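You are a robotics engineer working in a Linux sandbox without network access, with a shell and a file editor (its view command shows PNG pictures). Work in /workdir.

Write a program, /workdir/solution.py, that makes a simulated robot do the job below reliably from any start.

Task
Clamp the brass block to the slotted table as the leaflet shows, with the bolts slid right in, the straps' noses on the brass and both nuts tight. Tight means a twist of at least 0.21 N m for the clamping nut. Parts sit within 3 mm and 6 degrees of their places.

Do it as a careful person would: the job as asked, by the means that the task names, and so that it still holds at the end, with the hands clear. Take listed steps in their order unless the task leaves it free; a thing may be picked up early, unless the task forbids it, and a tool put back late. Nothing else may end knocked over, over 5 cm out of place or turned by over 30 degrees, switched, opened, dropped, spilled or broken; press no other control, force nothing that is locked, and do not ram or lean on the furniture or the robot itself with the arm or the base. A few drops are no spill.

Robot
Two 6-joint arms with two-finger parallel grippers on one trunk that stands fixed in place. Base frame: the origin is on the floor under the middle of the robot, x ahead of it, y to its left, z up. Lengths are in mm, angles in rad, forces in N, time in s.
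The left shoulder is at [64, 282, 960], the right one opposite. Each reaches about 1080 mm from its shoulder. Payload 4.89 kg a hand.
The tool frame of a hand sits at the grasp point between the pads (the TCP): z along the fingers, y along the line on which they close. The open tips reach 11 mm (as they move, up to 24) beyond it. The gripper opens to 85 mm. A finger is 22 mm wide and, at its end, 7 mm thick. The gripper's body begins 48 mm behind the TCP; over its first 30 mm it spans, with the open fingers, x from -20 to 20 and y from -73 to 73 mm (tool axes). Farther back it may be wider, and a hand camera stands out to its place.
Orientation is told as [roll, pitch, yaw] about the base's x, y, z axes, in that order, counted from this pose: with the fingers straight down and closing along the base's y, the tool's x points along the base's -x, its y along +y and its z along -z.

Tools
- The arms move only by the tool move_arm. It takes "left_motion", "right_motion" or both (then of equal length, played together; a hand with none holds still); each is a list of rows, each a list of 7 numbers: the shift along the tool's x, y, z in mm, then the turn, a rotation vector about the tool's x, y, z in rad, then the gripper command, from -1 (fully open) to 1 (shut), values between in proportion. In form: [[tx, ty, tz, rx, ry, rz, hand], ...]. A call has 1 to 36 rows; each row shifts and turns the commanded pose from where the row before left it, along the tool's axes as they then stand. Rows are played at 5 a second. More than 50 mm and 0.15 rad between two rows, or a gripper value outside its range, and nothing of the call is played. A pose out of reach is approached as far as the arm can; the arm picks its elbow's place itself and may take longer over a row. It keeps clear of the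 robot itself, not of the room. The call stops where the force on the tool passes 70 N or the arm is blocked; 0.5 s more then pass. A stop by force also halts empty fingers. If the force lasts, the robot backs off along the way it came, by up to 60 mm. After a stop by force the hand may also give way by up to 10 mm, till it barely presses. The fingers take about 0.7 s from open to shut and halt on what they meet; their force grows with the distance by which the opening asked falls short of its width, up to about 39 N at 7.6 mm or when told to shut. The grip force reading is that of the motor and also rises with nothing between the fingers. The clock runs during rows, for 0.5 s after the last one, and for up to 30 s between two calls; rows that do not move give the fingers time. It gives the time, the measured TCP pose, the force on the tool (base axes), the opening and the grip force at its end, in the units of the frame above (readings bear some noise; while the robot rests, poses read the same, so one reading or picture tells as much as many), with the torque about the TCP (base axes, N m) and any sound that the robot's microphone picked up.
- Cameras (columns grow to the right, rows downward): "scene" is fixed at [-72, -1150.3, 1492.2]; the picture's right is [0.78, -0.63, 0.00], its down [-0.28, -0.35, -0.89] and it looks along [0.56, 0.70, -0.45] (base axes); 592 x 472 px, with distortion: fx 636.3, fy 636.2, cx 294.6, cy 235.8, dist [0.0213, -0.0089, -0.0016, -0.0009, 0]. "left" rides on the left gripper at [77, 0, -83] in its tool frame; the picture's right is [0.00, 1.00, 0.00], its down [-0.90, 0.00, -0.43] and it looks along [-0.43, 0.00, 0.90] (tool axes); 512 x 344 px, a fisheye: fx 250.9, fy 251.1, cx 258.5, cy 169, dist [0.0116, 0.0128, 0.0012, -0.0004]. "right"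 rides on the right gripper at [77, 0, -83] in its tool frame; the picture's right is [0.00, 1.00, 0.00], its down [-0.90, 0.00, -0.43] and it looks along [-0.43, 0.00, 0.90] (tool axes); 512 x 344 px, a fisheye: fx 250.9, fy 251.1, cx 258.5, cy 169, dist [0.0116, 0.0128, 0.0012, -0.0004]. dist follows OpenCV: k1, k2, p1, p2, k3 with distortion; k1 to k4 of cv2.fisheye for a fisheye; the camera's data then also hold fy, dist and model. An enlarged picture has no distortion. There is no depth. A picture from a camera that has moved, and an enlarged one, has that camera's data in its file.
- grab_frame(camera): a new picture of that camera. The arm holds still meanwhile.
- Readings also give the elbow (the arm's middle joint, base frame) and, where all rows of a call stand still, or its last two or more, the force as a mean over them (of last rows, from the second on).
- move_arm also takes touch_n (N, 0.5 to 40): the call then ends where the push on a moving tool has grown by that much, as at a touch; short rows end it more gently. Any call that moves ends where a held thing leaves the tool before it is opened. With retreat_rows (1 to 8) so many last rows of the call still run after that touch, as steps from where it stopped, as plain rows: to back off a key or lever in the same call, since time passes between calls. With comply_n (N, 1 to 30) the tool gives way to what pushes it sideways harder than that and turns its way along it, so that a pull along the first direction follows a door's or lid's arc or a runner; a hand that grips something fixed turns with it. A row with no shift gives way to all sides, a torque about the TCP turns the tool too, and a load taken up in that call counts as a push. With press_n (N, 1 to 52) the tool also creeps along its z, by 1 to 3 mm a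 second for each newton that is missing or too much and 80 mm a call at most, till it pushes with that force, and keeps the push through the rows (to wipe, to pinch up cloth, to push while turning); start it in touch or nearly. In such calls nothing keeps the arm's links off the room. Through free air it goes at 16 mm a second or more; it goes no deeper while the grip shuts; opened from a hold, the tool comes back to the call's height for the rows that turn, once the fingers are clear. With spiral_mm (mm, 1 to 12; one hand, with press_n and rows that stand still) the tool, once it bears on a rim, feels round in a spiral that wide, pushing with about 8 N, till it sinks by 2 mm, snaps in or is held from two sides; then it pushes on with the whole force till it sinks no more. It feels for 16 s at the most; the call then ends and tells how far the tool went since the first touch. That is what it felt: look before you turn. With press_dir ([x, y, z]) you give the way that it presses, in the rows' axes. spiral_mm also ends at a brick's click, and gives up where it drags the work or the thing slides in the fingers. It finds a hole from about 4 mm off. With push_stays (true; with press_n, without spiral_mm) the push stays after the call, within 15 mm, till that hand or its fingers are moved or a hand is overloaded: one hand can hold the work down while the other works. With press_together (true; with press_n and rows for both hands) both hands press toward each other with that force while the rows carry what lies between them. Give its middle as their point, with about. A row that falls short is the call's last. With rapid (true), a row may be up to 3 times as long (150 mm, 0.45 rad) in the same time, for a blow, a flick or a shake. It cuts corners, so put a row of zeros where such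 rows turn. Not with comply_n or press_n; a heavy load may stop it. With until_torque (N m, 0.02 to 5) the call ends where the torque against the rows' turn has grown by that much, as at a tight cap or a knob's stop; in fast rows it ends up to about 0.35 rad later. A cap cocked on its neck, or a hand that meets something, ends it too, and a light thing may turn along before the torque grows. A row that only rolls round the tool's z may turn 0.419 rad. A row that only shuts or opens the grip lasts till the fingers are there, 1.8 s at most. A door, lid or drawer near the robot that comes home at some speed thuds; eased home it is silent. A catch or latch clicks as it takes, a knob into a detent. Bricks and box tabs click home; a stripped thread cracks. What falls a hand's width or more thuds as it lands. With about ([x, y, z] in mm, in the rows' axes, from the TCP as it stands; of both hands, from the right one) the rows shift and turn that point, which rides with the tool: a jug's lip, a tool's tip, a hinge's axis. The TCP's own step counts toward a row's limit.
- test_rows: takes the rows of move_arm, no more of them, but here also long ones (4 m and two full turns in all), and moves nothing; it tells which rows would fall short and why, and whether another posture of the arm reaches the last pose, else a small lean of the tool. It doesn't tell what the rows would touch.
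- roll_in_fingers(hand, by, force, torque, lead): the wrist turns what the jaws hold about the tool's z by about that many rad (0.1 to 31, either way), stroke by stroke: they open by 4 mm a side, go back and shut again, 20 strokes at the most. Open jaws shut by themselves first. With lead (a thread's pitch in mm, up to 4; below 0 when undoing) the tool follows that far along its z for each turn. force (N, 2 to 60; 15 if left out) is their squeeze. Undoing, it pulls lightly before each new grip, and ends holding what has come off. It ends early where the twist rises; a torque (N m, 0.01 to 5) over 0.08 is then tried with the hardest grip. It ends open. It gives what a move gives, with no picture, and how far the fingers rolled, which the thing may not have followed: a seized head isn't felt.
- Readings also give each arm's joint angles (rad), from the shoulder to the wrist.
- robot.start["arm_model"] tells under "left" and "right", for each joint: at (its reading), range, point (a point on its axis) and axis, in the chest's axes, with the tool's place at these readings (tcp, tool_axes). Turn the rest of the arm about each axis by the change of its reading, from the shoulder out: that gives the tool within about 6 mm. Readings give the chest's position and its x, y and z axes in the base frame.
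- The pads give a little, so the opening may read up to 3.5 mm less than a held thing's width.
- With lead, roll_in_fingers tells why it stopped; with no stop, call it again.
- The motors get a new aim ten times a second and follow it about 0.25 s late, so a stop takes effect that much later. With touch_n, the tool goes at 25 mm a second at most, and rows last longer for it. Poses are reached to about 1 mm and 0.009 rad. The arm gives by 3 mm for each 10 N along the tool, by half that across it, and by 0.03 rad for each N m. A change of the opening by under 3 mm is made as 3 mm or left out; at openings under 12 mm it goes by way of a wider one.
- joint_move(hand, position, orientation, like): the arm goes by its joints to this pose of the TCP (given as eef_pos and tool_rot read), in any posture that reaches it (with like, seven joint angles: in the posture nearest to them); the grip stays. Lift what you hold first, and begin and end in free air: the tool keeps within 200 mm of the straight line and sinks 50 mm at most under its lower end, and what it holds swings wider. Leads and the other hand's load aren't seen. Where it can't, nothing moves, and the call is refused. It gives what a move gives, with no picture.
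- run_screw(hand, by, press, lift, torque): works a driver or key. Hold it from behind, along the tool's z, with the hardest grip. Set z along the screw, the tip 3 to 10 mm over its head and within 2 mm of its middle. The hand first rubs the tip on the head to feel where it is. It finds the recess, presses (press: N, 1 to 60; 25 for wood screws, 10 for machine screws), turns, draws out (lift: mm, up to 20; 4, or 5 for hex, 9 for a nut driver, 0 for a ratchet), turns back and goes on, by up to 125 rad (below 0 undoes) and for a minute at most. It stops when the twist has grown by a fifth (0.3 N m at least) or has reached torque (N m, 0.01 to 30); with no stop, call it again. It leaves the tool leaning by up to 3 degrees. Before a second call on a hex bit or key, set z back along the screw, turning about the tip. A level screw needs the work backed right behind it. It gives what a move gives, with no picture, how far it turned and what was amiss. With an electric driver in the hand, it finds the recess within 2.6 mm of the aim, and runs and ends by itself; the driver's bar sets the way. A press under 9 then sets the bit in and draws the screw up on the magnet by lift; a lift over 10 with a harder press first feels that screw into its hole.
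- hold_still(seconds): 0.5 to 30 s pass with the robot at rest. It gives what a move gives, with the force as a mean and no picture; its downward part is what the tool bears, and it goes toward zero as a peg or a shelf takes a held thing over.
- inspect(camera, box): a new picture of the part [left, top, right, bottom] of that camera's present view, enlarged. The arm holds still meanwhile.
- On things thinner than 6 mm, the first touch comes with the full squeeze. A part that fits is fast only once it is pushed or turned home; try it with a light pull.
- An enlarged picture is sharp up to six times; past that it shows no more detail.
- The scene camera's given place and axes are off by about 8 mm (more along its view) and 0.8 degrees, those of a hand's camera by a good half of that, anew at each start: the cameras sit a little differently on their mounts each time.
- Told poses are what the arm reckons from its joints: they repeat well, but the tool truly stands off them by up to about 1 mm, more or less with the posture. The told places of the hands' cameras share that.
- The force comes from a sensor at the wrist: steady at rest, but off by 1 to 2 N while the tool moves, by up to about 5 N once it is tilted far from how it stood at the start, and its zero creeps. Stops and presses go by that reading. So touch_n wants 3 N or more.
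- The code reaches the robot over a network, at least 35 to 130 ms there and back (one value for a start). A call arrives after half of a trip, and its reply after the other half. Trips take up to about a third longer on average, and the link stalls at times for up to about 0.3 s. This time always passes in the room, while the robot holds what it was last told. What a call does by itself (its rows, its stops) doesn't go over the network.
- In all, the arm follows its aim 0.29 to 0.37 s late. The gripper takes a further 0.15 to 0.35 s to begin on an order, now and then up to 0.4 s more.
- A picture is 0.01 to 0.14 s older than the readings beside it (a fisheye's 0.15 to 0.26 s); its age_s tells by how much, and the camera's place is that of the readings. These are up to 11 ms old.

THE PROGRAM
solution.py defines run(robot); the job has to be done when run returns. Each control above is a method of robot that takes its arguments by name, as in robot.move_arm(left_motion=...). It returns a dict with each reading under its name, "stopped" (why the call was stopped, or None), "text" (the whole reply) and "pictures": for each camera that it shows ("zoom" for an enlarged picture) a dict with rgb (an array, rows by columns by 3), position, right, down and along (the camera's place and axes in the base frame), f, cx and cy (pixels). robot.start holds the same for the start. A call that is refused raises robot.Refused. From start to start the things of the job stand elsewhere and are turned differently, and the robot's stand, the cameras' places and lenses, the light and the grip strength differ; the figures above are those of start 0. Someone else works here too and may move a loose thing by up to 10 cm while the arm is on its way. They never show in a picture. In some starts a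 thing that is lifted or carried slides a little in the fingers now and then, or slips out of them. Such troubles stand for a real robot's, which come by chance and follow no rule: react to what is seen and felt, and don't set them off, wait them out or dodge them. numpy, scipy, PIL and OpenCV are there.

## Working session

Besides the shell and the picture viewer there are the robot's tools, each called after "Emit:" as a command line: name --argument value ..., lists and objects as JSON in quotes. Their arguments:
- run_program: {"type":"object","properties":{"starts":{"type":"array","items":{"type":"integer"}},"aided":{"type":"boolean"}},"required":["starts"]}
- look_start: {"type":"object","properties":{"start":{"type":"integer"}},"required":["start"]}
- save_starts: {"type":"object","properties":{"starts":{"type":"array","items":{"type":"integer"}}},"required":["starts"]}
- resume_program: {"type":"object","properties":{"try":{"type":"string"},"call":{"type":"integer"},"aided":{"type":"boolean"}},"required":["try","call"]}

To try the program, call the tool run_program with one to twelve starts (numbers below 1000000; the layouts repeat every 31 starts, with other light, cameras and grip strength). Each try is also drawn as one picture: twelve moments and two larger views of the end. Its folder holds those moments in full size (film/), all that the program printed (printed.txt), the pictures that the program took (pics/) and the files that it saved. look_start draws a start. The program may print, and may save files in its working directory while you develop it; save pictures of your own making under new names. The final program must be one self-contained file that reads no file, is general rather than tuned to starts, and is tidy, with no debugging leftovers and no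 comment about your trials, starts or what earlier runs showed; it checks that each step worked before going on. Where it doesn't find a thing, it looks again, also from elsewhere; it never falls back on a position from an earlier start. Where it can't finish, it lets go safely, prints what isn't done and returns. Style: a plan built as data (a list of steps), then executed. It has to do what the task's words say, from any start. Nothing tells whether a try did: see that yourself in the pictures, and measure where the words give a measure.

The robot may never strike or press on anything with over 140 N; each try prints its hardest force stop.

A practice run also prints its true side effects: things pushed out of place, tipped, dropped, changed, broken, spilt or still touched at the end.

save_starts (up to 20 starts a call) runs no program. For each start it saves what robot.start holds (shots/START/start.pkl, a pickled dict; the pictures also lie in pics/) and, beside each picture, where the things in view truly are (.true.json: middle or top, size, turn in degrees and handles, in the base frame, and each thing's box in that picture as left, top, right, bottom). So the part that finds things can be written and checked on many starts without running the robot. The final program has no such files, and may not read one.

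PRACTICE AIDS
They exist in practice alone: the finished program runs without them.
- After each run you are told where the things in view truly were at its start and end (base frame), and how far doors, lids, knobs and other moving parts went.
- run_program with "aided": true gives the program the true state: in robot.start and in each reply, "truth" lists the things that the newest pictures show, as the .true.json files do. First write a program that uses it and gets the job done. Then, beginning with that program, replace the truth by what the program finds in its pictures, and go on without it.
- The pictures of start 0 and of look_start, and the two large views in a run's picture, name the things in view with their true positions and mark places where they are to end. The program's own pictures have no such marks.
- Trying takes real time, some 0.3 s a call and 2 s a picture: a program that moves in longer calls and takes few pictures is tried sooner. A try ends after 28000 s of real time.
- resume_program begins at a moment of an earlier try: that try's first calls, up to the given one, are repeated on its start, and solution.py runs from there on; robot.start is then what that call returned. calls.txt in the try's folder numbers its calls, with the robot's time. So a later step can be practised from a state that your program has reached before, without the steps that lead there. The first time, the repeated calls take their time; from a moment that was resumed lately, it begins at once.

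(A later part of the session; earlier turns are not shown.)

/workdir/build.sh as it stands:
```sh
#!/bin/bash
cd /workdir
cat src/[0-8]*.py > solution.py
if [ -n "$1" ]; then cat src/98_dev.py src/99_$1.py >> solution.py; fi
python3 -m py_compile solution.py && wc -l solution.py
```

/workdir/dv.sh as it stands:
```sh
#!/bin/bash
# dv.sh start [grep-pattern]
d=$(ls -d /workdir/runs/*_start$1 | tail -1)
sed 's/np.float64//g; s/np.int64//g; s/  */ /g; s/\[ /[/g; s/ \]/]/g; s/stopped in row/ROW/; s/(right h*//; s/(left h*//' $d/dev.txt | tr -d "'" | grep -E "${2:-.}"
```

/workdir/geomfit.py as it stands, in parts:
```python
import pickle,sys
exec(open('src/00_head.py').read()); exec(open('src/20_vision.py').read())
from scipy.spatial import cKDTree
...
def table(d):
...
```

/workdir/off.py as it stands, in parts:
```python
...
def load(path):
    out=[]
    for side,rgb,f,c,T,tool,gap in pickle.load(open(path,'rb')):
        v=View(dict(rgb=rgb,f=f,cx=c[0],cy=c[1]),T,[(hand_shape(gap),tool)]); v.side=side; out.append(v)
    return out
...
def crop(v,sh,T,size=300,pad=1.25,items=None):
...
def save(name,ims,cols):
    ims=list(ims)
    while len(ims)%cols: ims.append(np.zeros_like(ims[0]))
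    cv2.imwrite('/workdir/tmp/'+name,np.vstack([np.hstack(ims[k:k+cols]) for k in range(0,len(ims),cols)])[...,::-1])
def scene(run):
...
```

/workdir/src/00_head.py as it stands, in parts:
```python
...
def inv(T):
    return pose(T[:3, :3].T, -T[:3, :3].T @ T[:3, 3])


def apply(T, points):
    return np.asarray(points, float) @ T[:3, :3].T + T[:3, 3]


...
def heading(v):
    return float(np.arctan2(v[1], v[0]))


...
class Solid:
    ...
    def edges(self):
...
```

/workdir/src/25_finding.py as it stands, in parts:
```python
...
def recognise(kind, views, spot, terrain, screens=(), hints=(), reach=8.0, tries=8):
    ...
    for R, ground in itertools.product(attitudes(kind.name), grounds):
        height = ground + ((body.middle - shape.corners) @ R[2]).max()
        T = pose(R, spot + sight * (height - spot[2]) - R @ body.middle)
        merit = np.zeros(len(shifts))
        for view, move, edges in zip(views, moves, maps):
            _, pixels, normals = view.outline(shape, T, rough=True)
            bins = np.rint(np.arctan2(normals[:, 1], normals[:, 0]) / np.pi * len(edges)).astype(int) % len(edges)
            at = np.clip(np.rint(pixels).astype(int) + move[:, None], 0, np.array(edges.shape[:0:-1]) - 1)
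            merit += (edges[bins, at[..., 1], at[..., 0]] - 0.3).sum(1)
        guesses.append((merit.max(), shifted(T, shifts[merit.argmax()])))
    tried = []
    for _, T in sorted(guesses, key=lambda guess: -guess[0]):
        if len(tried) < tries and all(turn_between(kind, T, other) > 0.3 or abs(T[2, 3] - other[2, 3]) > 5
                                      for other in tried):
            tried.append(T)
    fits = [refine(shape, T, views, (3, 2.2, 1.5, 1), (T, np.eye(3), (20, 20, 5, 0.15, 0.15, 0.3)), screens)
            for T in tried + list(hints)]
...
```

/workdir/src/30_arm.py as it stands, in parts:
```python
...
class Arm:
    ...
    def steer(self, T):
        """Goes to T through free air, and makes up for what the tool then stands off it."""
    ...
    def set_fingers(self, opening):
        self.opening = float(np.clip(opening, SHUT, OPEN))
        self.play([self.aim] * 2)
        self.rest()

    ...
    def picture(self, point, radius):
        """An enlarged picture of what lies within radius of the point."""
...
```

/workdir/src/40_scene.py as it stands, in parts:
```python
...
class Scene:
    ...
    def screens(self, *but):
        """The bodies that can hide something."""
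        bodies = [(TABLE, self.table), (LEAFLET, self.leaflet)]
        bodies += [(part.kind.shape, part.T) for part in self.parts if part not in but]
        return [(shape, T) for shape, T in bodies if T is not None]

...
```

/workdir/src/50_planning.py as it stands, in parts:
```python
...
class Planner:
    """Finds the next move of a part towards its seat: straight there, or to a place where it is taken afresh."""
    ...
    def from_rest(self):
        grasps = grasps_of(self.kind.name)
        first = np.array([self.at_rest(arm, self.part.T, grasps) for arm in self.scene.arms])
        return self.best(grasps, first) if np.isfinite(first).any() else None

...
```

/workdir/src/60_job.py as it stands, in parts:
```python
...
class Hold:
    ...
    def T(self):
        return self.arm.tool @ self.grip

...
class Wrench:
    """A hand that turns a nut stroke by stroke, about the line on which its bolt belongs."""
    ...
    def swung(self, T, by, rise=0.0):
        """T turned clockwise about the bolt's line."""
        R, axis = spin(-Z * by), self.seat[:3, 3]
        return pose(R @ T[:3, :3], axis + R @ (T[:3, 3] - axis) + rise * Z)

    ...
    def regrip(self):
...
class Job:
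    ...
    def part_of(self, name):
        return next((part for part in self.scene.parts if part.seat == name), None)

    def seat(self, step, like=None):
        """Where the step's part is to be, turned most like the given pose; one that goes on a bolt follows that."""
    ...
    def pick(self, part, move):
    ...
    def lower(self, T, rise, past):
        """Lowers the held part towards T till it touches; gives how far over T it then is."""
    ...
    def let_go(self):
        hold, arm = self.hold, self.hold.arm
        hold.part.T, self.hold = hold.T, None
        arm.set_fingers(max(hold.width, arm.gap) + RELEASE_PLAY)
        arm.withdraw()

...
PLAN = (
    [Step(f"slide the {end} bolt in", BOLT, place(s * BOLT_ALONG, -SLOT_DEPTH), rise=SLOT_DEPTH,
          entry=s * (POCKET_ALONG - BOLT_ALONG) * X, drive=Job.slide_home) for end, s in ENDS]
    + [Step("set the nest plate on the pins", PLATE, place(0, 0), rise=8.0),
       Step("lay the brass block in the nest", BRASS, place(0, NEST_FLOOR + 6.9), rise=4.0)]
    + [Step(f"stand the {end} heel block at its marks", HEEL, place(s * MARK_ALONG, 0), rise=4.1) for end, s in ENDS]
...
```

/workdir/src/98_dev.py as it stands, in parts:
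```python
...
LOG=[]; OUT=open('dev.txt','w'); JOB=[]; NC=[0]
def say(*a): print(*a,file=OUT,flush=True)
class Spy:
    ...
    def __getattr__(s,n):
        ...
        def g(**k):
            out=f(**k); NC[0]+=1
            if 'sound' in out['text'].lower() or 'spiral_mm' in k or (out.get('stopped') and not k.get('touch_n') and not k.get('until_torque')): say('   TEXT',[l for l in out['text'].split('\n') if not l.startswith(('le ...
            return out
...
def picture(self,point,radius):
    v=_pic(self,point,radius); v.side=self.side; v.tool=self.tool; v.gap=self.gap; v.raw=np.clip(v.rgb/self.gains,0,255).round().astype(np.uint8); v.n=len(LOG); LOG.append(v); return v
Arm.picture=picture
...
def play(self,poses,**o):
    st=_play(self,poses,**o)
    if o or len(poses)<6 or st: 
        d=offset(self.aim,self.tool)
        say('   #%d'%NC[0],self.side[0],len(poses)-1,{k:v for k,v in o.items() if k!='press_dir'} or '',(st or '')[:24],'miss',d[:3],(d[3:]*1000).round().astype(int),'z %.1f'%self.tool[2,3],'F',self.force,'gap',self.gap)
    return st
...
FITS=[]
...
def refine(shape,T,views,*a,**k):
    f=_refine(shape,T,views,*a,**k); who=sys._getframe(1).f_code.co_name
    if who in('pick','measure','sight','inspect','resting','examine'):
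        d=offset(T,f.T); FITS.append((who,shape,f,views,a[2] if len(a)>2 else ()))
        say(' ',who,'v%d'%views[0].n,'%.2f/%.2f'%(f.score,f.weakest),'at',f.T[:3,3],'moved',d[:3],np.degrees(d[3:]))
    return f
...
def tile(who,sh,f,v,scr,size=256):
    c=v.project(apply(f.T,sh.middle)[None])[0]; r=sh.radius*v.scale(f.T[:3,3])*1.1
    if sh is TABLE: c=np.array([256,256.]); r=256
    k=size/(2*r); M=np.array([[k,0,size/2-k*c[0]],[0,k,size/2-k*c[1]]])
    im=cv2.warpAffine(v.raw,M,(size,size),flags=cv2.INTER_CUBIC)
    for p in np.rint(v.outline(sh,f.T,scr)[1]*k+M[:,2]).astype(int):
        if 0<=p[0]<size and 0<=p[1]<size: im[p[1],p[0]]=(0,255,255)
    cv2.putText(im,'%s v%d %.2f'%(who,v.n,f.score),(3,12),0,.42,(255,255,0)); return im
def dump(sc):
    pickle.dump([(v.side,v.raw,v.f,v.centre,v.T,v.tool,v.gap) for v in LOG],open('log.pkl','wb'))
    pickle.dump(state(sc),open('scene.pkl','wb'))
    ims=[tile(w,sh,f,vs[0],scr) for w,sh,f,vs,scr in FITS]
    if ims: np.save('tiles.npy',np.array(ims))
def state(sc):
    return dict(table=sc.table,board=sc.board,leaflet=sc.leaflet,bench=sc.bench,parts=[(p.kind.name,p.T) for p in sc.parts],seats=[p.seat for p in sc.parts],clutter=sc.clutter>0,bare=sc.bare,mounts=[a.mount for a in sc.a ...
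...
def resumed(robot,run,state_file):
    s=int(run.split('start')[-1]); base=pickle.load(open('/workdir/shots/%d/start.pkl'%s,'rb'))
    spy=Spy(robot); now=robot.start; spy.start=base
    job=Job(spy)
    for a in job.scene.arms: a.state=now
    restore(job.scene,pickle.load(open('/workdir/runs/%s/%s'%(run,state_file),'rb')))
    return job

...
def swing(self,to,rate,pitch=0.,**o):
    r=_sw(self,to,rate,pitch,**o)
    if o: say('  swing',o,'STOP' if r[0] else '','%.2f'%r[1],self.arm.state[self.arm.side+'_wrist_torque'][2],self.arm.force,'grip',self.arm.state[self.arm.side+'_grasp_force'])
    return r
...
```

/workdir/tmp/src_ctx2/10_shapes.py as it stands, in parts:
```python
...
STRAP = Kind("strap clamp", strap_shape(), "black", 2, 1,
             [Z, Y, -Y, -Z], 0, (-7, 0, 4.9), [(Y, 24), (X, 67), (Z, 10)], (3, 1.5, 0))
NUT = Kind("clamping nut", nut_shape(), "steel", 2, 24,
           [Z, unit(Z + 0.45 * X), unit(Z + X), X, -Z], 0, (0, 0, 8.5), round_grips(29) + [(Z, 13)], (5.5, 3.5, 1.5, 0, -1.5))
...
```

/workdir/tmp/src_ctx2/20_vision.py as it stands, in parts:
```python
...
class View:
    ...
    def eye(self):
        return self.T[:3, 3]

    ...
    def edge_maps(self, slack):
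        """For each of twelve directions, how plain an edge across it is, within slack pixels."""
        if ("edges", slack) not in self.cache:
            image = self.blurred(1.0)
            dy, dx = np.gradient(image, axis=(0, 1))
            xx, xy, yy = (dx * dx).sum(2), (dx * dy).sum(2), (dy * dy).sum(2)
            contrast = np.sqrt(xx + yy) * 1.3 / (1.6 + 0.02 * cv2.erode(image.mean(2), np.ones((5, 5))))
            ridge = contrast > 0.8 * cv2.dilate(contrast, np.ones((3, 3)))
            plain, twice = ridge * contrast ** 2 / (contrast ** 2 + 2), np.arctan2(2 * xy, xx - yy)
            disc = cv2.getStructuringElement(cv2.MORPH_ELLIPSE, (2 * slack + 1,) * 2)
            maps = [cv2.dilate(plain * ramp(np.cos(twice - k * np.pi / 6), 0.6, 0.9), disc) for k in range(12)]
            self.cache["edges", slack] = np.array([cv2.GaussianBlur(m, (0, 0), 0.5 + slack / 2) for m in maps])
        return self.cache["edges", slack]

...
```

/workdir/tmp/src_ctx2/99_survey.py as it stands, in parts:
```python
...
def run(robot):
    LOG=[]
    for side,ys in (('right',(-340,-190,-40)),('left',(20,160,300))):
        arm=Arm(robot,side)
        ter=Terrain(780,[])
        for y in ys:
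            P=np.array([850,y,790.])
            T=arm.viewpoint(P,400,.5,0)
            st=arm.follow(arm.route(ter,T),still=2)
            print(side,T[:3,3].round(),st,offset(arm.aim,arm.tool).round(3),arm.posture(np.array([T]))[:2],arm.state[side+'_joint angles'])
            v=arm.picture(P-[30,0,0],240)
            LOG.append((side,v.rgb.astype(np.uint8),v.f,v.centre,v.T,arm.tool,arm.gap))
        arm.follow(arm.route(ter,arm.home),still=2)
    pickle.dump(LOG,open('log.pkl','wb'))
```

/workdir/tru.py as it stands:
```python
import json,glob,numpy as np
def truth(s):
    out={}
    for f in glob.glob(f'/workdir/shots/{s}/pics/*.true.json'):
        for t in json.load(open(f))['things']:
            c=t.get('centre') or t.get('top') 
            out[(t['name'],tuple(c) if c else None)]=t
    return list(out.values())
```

View /workdir/runs/014_start2/film.png

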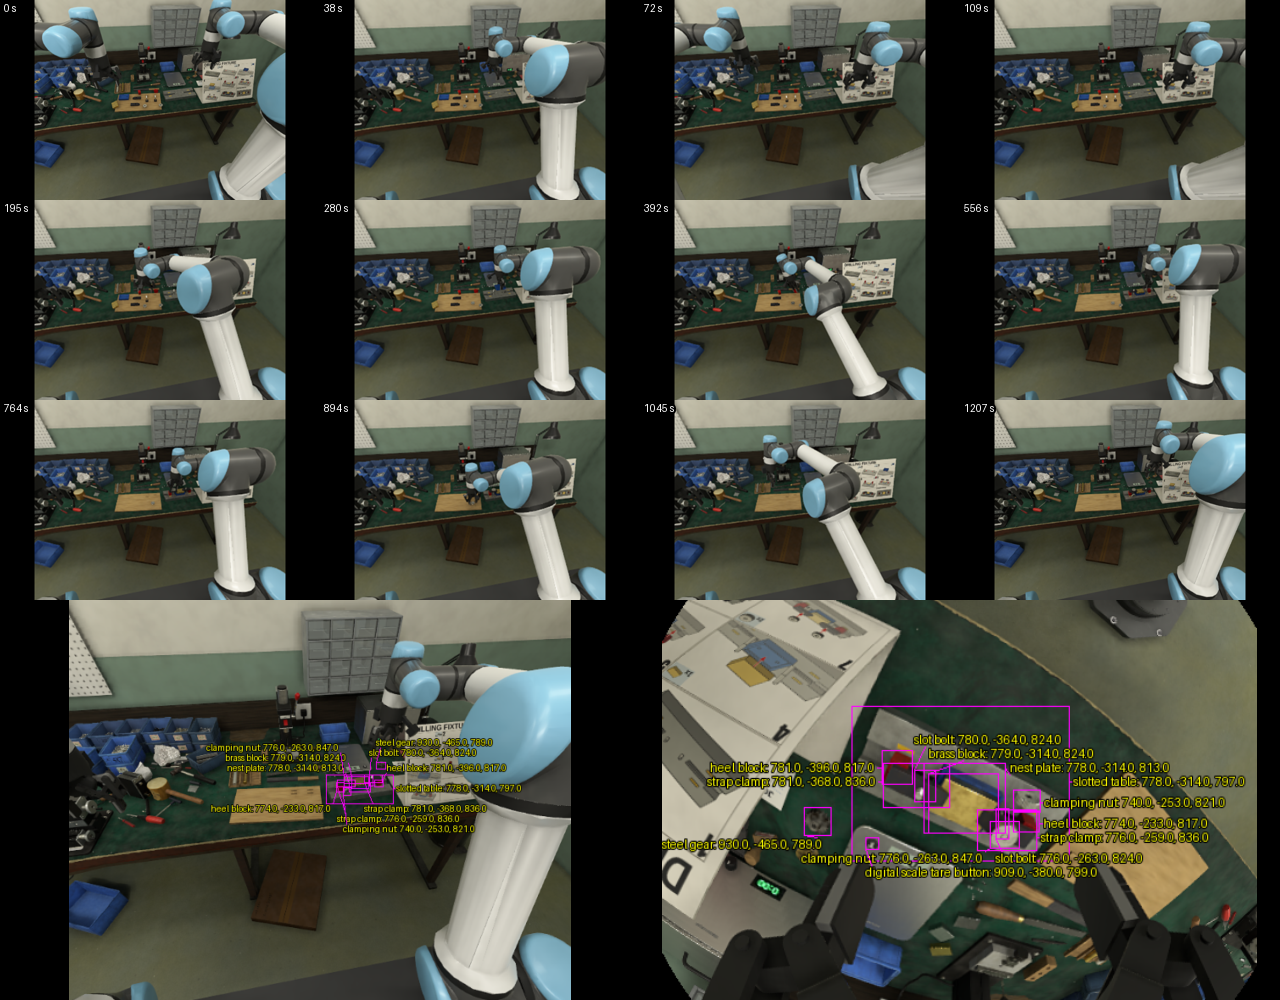

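```bash
cd /workdir; free -m; ulimit -a | grep -E "cpu|virt|mem"; ./dv.sh 1 'swing.*STOP|examine|!!' | cut -c1-170; ./dv.sh 2 'swing.*STOP' | cut -c1-170; ls runs/014_start2/pics | wc -l;  ls runs/014_start2/pics | tail -5; cat runs/014_start2/pics/$(ls runs/014_start2/pics | grep json | tail -1) | head -c 700; grep -E "^(51[5-9]|52[0-2]) " runs/014_start2/calls.txt
```

```text
               total        used        free      shared  buff/cache   available
Mem:            3984         321        3653          13         229        3663
Swap:              0           0           0
max locked memory           (kbytes, -l) 8192
max memory size             (kbytes, -m) unlimited
cpu time                   (seconds, -t) unlimited
virtual memory              (kbytes, -v) unlimited
 examine v23 0.65/0.57 at [805.23 -252.81 795.21] moved [-0.07 -0.33 -0.] [0. -0. 0.29]
 examine v29 0.69/0.63 at [855.56 -166.08 795.21] moved [-0.47 0.26 0.] [-0. -0. -0.17]
 examine v39 0.87/0.71 at [831.35 -208.88 806.95] moved [0.63 0.2 0.03] [0.02 -0.01 0.03]
 examine v49 0.91/0.87 at [830.88 -209.59 824.51] moved [0.25 -0.33 -0.] [-0.01 0. 0.03]
 examine v57 0.91/0.83 at [789.14 -279.85 806.92] moved [0.06 0.28 0.] [-0. 0. -0.37]
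 examine v67 0.90/0.75 at [872.84 -138.23 806.92] moved [0.69 0.21 0.] [-0. 0. -0.09]
 examine v78 0.84/0.64 at [805.01 -253.25 831.63] moved [-0.19 -0.8 0.01] [0.01 -0. 0.58]
 examine v85 0.71/0.62 at [857.01 -164.28 831.63] moved [1.33 1.34 0.01] [0.01 -0. -0.29]
 swing {until_torque: 0.09} STOP 1.54 -0.03 [-0.8 -3.1 0.] grip 25.6
 swing {until_torque: 0.26} STOP 2.80 -0.16 [0.7 -0.7 0.8] grip 26.2
 swing {until_torque: 0.26} STOP 0.20 -0.21 [-0.5 -0.9 0.1] grip 25.8
 examine v92 0.71/0.60 at [804.8 -253.52 841.52] moved [-0.36 -0.28 -0.] [0. 0. -1.25]
 swing {until_torque: 0.09} STOP 2.74 -0.07 [-0.6 -0.5 0.6] grip 26.1
 swing {until_torque: 0.26} STOP 1.68 -0.23 [0.3 -0.7 0.] grip 26.1
 swing {until_torque: 0.26} STOP 0.15 -0.23 [0. 1.4 -0.1] grip 25.2
 examine v101 0.71/0.57 at [856.71 -165.47 841.52] moved [0.81 0.12 -0.] [-0. 0. -0.86]
 swing {until_torque: 0.09} STOP 2.17 -0.1 [0.1 -0.1 0.1] grip 30.4
 swing {until_torque: 0.26} STOP 0.45 -0.22 [0.2 -0.3 -0.7] grip 30.8
 swing {until_torque: 0.26} STOP 0.04 -0.04 [-0.2 0.2 -0.4] grip 31.0
294
723_zoom.png
726_zoom.json
726_zoom.png
729_zoom.json
729_zoom.png
{"position": [638.5, -392.2, 1109.4], "right": [-0.5184, 0.8551, 0.0066], "down": [0.754, 0.4534, 0.4752], "along": [0.4034, 0.2513, -0.8798], "f": 329.2, "cx": 256.9, "cy": 257.6, "age_s": 0.173}515 889.9 s move_arm
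516 891.1 s move_arm
517 893.8 s move_arm
518 895.9 s move_arm
519 896.9 s hold_still
520 900.3 s move_arm
521 907.3 s move_arm
522 908.3 s hold_still
```

```bash
cd /workdir; dmesg 2>/dev/null | grep -i -E "oom|killed" | tail -3; python3 - <<'EOF'
p='src/98_dev.py'; s=open(p).read()
s=s.replace("v.n=len(LOG); LOG.append(v); return v","v.n=len(LOG); LOG.append((v.side,v.raw,v.f,v.centre,v.T.copy(),v.tool,v.gap)); return v")
s=s.replace("FITS.append((who,shape,f,views,a[2] if len(a)>2 else ()))","FITS.append(tile(who,shape,f,views[0],a[2] if len(a)>2 else ()))")
s=s.replace("pickle.dump([(v.side,v.raw,v.f,v.centre,v.T,v.tool,v.gap) for v in LOG],open('log.pkl','wb'))","pickle.dump(LOG,open('log.pkl','wb'))")
s=s.replace("    ims=[tile(w,sh,f,vs[0],scr) for w,sh,f,vs,scr in FITS]\n    if ims: np.save('tiles.npy',np.array(ims))","    if FITS: np.save('tiles.npy',np.array(FITS))\n    import resource; u=resource.getrusage(resource.RUSAGE_SELF); say('cpu',u.ru_utime,'MB',u.ru_maxrss//1024)")
s=s.replace("if 'sound' in out['text'].lower() or","if 'thud' in out['text'].lower() or 'crack' in out['text'].lower() or")
open(p,'w').write(s)
p='src/20_vision.py'; s=open(p).read()
s=s.replace('''            self.cache["edges", slack] = np.array([cv2.GaussianBlur(m, (0, 0), 0.5 + slack / 2) for m in maps])''','''            self.cache["edges", slack] = np.uint8([255 * cv2.GaussianBlur(m, (0, 0), 0.5 + slack / 2) for m in maps])''')
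s=s.replace("how plain an edge across it is, within slack pixels.","how plain (0 to 255) an edge across it is, within slack pixels.")
open(p,'w').write(s)
p='src/25_finding.py'; s=open(p).read()
s=s.replace("(edges[bins, at[..., 1], at[..., 0]] - 0.3).sum(1)","(edges[bins, at[..., 1], at[..., 0]] / 255 - 0.3).sum(1)")
open(p,'w').write(s)
EOF
cat > src/99_t.py <<'EOF'
def run(robot):
    job=resumed(robot,'014_start1','scene.pkl'); sc=job.scene
    try:
        arm=sc.arms[0]; step=PLAN[8]; nut=job.part_of(step.name); nut.seat=None
        move=Planner(sc,nut,step,job.seat(step)).from_rest()
        job.pick(nut,move)
        w=Wrench(sc,job.hold,sc.table@step.seat)
        tq=lambda: arm.state['right_wrist_torque'][2]
        def strokes(by,n,tag):
            out=[]
            for k in range(n):
                a=arm.aim; arm.play([a,w.swung(a,by)]+[w.swung(a,by)]*2); w.angle+=by; out.append(tq())
            say('>>',tag,np.array(out),'grip',arm.state['right_grasp_force'],'gap',arm.gap)
        w.regrip(); say('>> zero',tq(),w.first,w.last)
        strokes(.04,16,'on'); strokes(.15,6,'on fast')
        w.regrip(); say('>> zero',tq())
        strokes(.04,8,'on')
        w.regrip(); say('>> zero',tq()); arm.set_fingers(37); w.swing(w.last,.4); arm.set_fingers(0)
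        strokes(-.04,8,'off'); strokes(-.15,12,'off fast')
        strokes(.15,18,'on fast')
        job.let_go()
    except Exception: traceback.print_exc(file=OUT); OUT.flush()
    finally: dump(sc)
EOF
./build.sh t; tail -1 runs/014_start1/calls.txt
```

```text
1812 solution.py
739 1369.3 s move_arm
```

Emit:
resume_program --try "014_start1" --call 739

```text
start 1: the program ran to its end; ended at 1518 s after 109 calls; force stops 0; side effects: none; picture: runs/015_start1/film.png
truly, at the start (base frame, mm): slotted table middle [830.0, -209.0, 797.0], turned 60.0 degrees; nest plate middle [917.0, 291.0, 796.0], turned 17.0 degrees; brass block middle [760.0, 257.0, 796.0], turned -61.0 degrees; slot bolt middle [836.0, 76.0, 818.0], turned -88.0 degrees; heel block middle [916.0, 122.0, 803.0], turned 118.0 degrees; strap clamp middle [798.0, 163.0, 794.0], turned 92.0 degrees; slot bolt middle [839.0, 10.0, 818.0], turned -88.0 degrees; heel block middle [877.0, -45.0, 796.0], turned 5.0 degrees; strap clamp middle [868.0, 156.0, 794.0], turned -88.0 degrees; clamping nut middle [739.0, 68.0, 792.0], turned 43.0 degrees; clamping nut middle [761.0, -33.0, 795.0], turned -21.0 degrees; large screwdriver middle [844.0, 592.0, 792.0], turned -112.0 degrees; clamp set board middle [834.0, 138.0, 787.0], turned -88.0 degrees; t-handle key middle [895.0, 534.0, 784.0], turned -35.0 degrees; small screwdriver middle [839.0, 656.0, 786.0], turned -128.0 degrees; tailstock handwheel middle [826.0, 712.0, 883.0], turned to -0.0 degrees (shut 0.0, open 360.0)
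truly, at the end (base frame, mm): slotted table middle [830.0, -209.0, 797.0], turned 60.0 degrees; nest plate middle [830.0, -209.0, 813.0], turned 60.0 degrees; brass block middle [830.0, -210.0, 824.0], turned 60.0 degrees; slot bolt middle [856.0, -165.0, 824.0], turned -127.0 degrees; heel block middle [872.0, -139.0, 817.0], turned -120.0 degrees; strap clamp middle [858.0, -162.0, 836.0], turned 59.0 degrees; slot bolt middle [804.0, -253.0, 824.0], turned -128.0 degrees; heel block middle [788.0, -280.0, 817.0], turned 59.0 degrees; strap clamp middle [802.0, -257.0, 836.0], turned -123.0 degrees; clamping nut middle [856.0, -165.0, 847.0], turned -78.0 degrees; clamping nut middle [804.0, -253.0, 847.0], turned -171.0 degrees; digital scale tare button middle [1009.0, -280.0, 799.0], slid to -0.0 (shut 0.0, open 2.0); drill chip middle [985.0, -138.0, 782.0], turned -48.0 degrees; drill chip middle [984.0, -117.0, 782.0], turned -82.0 degrees; drill chip middle [1004.0, -135.0, 782.0], turned -78.0 degrees; drill chip middle [984.0, -99.0, 782.0], turned -39.0 degrees
truly, parts that move: tailstock handwheel turns from 0 (shut) to 360 (open) degrees: -0 at the start, -0 to -0 on the way, -0 at the end; drill lever turns from 0 (shut) to 72 (open) degrees: -0 at the start, -0 to -0 on the way, -0 at the end; digital scale tare button slides from 0 (shut) to 2 (open) mm: -0 at the start, -0 to -0 on the way, -0 at the end; drill switch turns from 0 (shut) to 24 (open) degrees: 0 at the start, 0 to 0 on the way, 0 at the end; table clamp screw turns from 0 (shut) to 360 (open) degrees: 0 at the start, 0 to 0 on the way, 0 at the end
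```

```bash
cd /workdir; ./dv.sh 1 '>>|Error|cpu' | cut -c1-300
```

```text
>> zero -0.01 -0.19999999999999973 2.8000000000000003
>> on [0.07 0.08 0.06 0.01 0.11 0.18 0.18 0.2 0.2 0.2 0.24 0.24 0.23 0.22 0.18 0.19] grip 25.8 gap 30.0
>> on fast [0.12 0.01 0.25 0.2 0.12 0.02] grip 25.9 gap 29.1
>> zero 0.06
>> on [0.27 0.27 0.25 0.23 0.22 0.2 0.18 0.19] grip 25.8 gap 30.0
>> zero 0.04
>> off [-0.14 -0.12 -0.13 -0.11 -0.09 -0.09 -0.04 0.] grip 25.9 gap 29.1
>> off fast [-0.21 -0.15 -0.11 -0.08 -0.07 -0.07 -0.06 -0.04 -0.04 -0.03 -0.04 -0.04] grip 25.7 gap 29.1
>> on fast [0.07 0.06 0.04 0.06 0.08 0.12 0.1 0.11 0.16 0.19 0.23 0.28 0.18 0.13 0.05 0.33 0.24 0.15] grip 25.8 gap 29.1
cpu 4.01558 MB 132
```

```bash
cd /workdir
cat > src/99_t.py <<'EOF'
RUN='014_start1'
def run(robot):
    job=resumed(robot,RUN,'scene.pkl'); sc=job.scene
    try:
      for step in PLAN[8:]:
        arm=sc.arms[0]; nut=job.part_of(step.name); nut.seat=None
        move=Planner(sc,nut,step,job.seat(step)).from_rest(); nT=nut.T
        job.pick(nut,move)
        w=Wrench(sc,job.hold,sc.table@step.seat)
        strap=min((p for p in sc.parts if p.kind is STRAP),key=lambda p:np.linalg.norm(p.T[:3,3]-w.seat[:3,3]))
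        tq=lambda: arm.state['right_wrist_torque'][2]
        def strokes(by,n,tag,still=2):
            out=[]
            for k in range(n):
                a=arm.aim; arm.play([a,w.swung(a,by)]+[w.swung(a,by)]*still); w.angle+=by; out.append('%d%s'%(round(tq()*100),'^' if arm.gap>29.6 else ''))
            say('>>',tag,' '.join(out),'grip',arm.state['right_grasp_force'])
        def look(then):
            arm.set_fingers(37); w.swing((w.first+w.last)/2,.4); arm.steer(w.swung(w.upright,w.angle,arm.aim[2,3]-w.upright[2,3]))
            v=arm.picture(nT[:3,3],50)
            f=refine(STRAP.shape,strap.T,[v],(3,2,1.2,.8),(strap.T,np.eye(3),(2,2,.02,1e-3,1e-3,.1)),sc.screens(strap)+[(NUT.shape,nT)]); strap.T=f.T
            L=inv(w.seat)@f.T; say('>>     strap yaw %.1f'%np.degrees(heading(L[:3,0])),L[:2,3],'%.2f'%f.score,'zero',tq())
            w.swing(then,.4); arm.steer(w.swung(w.upright,w.angle,arm.aim[2,3]-w.upright[2,3])); arm.set_fingers(0)
        look(w.last)
        for name in ('fast','step','mid'):
            w.swing(w.angle-2.2,.3); look(w.first)
            if name=='fast': w.swing(w.first+2.95,.3)
            if name=='mid': w.swing(w.first+2.95,.1)
            if name=='step': strokes(.15,19,'step')
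            say('>>',name,'done'); look(w.first)
            strokes(.05,12,'probe'); look(w.last)
        job.let_go(); nut.seat=step.name
    except Exception: traceback.print_exc(file=OUT); OUT.flush()
    finally: dump(sc)
EOF
./build.sh t
```

```text
1822 solution.py
```

Emit:
resume_program --try "014_start1" --call 739

```text
start 1: the program ran to its end; ended at 1929 s after 418 calls; force stops 0; side effects: none; picture: runs/016_start1/film.png
truly, at the start (base frame, mm): slotted table middle [830.0, -209.0, 797.0], turned 60.0 degrees; nest plate middle [917.0, 291.0, 796.0], turned 17.0 degrees; brass block middle [760.0, 257.0, 796.0], turned -61.0 degrees; slot bolt middle [836.0, 76.0, 818.0], turned -88.0 degrees; heel block middle [916.0, 122.0, 803.0], turned 118.0 degrees; strap clamp middle [798.0, 163.0, 794.0], turned 92.0 degrees; slot bolt middle [839.0, 10.0, 818.0], turned -88.0 degrees; heel block middle [877.0, -45.0, 796.0], turned 5.0 degrees; strap clamp middle [868.0, 156.0, 794.0], turned -88.0 degrees; clamping nut middle [739.0, 68.0, 792.0], turned 43.0 degrees; clamping nut middle [761.0, -33.0, 795.0], turned -21.0 degrees; large screwdriver middle [844.0, 592.0, 792.0], turned -112.0 degrees; clamp set board middle [834.0, 138.0, 787.0], turned -88.0 degrees; t-handle key middle [895.0, 534.0, 784.0], turned -35.0 degrees; small screwdriver middle [839.0, 656.0, 786.0], turned -128.0 degrees; tailstock handwheel middle [826.0, 712.0, 883.0], turned to -0.0 degrees (shut 0.0, open 360.0)
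truly, at the end (base frame, mm): slotted table middle [830.0, -209.0, 797.0], turned 60.0 degrees; nest plate middle [830.0, -209.0, 813.0], turned 60.0 degrees; brass block middle [830.0, -210.0, 824.0], turned 60.0 degrees; slot bolt middle [856.0, -165.0, 824.0], turned -128.0 degrees; heel block middle [872.0, -139.0, 817.0], turned -121.0 degrees; strap clamp middle [858.0, -162.0, 836.0], turned 55.0 degrees; slot bolt middle [804.0, -253.0, 824.0], turned -127.0 degrees; heel block middle [788.0, -280.0, 817.0], turned 59.0 degrees; strap clamp middle [802.0, -257.0, 836.0], turned -124.0 degrees; clamping nut middle [856.0, -165.0, 847.0], turned -93.0 degrees; clamping nut middle [804.0, -253.0, 847.0], turned -171.0 degrees; drill chip middle [984.0, -117.0, 782.0], turned -82.0 degrees; drill chip middle [984.0, -99.0, 782.0], turned -39.0 degrees; drill chip middle [1004.0, -135.0, 782.0], turned -78.0 degrees; drill chip middle [1004.0, -117.0, 782.0], turned -79.0 degrees; drill chip middle [1005.0, -100.0, 782.0], turned 62.0 degrees
truly, parts that move: tailstock handwheel turns from 0 (shut) to 360 (open) degrees: -0 at the start, -0 to -0 on the way, -0 at the end
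```

```bash
cd /workdir; ./dv.sh 1 '>>|Error|cpu' | cut -c1-300
```

```text
>> strap yaw 0.1 [-0.8 -0.79] 0.76 zero -0.01
>> strap yaw 0.4 [-1. -0.88] 0.72 zero 0.0
>> fast done
>> strap yaw 0.0 [-0.91 -0.46] 0.76 zero 0.0
>> probe 14 25 27 24^ 19^ 19^ 19^ 10^ 12^ 8^ 0 11 grip 25.9
>> strap yaw -0.8 [-0.79 -0.39] 0.75 zero 0.0
>> strap yaw -0.5 [-0.77 -0.44] 0.77 zero -0.01
>> step 3^ 5^ 8^ 10^ 9^ 12^ 15^ 13^ 8^ 14 18 17 21 28 14^ 14^ 3 28 18^ grip 25.7
>> step done
>> strap yaw -2.6 [-0.92 -0.89] 0.75 zero 0.01
>> probe 21 29 23^ 23^ 18^ 16^ 16^ 11^ 7^ 1^ 10 19 grip 26.1
>> strap yaw -3.3 [-0.85 -0.66] 0.76 zero 0.0
>> strap yaw -3.0 [-0.84 -0.76] 0.76 zero -0.01
>> mid done
>> strap yaw -3.7 [-0.52 -0.6] 0.75 zero 0.0
>> probe 22 31 25^ 22^ 20^ 17^ 16^ 11^ 8^ 1^ 13 21 grip 26.0
>> strap yaw -4.2 [-0.74 -0.73] 0.74 zero 0.0
>> strap yaw -1.0 [-3.65 -0.1] 0.64 zero 0.01
>> strap yaw -1.3 [-3.58 0.37] 0.66 zero 0.01
>> fast done
>> strap yaw -1.5 [-3.67 0.13] 0.65 zero -0.01
>> probe 19^ 16^ 12^ 8^ 7^ 3 15 21 28 24^ 21^ 20^ grip 25.8
>> strap yaw -1.6 [-3.55 0.08] 0.65 zero 0.0
>> strap yaw -1.4 [-3.84 0.27] 0.63 zero -0.01
>> step 4^ 4^ 5^ 7^ 7^ 7^ 9^ 10^ 11^ 14^ 14^ 4^ 15 18 22 29 24^ 18^ 9^ grip 25.8
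>> step done
>> strap yaw -3.2 [-3.73 -0.01] 0.64 zero 0.02
>> probe 20^ 17^ 16^ 12^ 8^ 5 14 25 26 25^ 22^ 18^ grip 25.7
>> strap yaw -3.8 [-3.59 0.21] 0.61 zero 0.0
>> strap yaw -3.7 [-3.57 0.36] 0.63 zero 0.02
>> mid done
>> strap yaw -4.3 [-3.78 0.38] 0.65 zero 0.01
>> probe 16^ 15^ 9^ 6^ 2 14 23 26 23^ 21^ 18^ 17^ grip 25.8
>> strap yaw -4.9 [-3.3 0.23] 0.63 zero 0.01
cpu 4.78523 MB 144
```

```bash
cd /workdir
ls -la --time-style=full-iso runs/014_start1 | awk '{print $7,$9}' | sort | sed -n '2,4p;$p'
cat > tl.py <<'EOF'
import sys,numpy as np,cv2,glob
d=sorted(glob.glob('/workdir/runs/'+sys.argv[1]))[-1]; t=np.load(d+'/tiles.npy')
idx=eval(sys.argv[2]) if len(sys.argv)>2 else range(len(t)); cols=int(sys.argv[3]) if len(sys.argv)>3 else 4
ims=[t[i] for i in idx]
while len(ims)%cols: ims.append(np.zeros_like(ims[0]))
cv2.imwrite('/workdir/tmp/t.png',np.vstack([np.hstack(ims[k:k+cols]) for k in range(0,len(ims),cols)])[...,::-1]); print(len(t))
EOF
cat > t6.py <<'EOF'
from off import *
vs=load('runs/014_start1/log.pkl'); sc=scene('runs/014_start1')
st=[p for p in sc.parts if p.kind is STRAP]
ims=[]
for n,k in ((78,6),(85,7)):
    seat=sc.table@PLAN[k].seat; p=min(st,key=lambda p:np.linalg.norm(p.T[:3,3]-seat[:3,3]))
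    print(apply(inv(seat),p.T[:3,3]))
    ims.append(crop(vs[n],STRAP.shape,p.T,500,1.1))
save('t.png',ims,2)
EOF
python3 t6.py
```

```text
00:00:00.000000000 calls.txt
00:00:00.000000000 film.png
18:12:21.990731556 solution.py
18:55:32.351510981 ..
[-0.63 -0.4   0.01]
[-1.95 -0.12  0.01]
```

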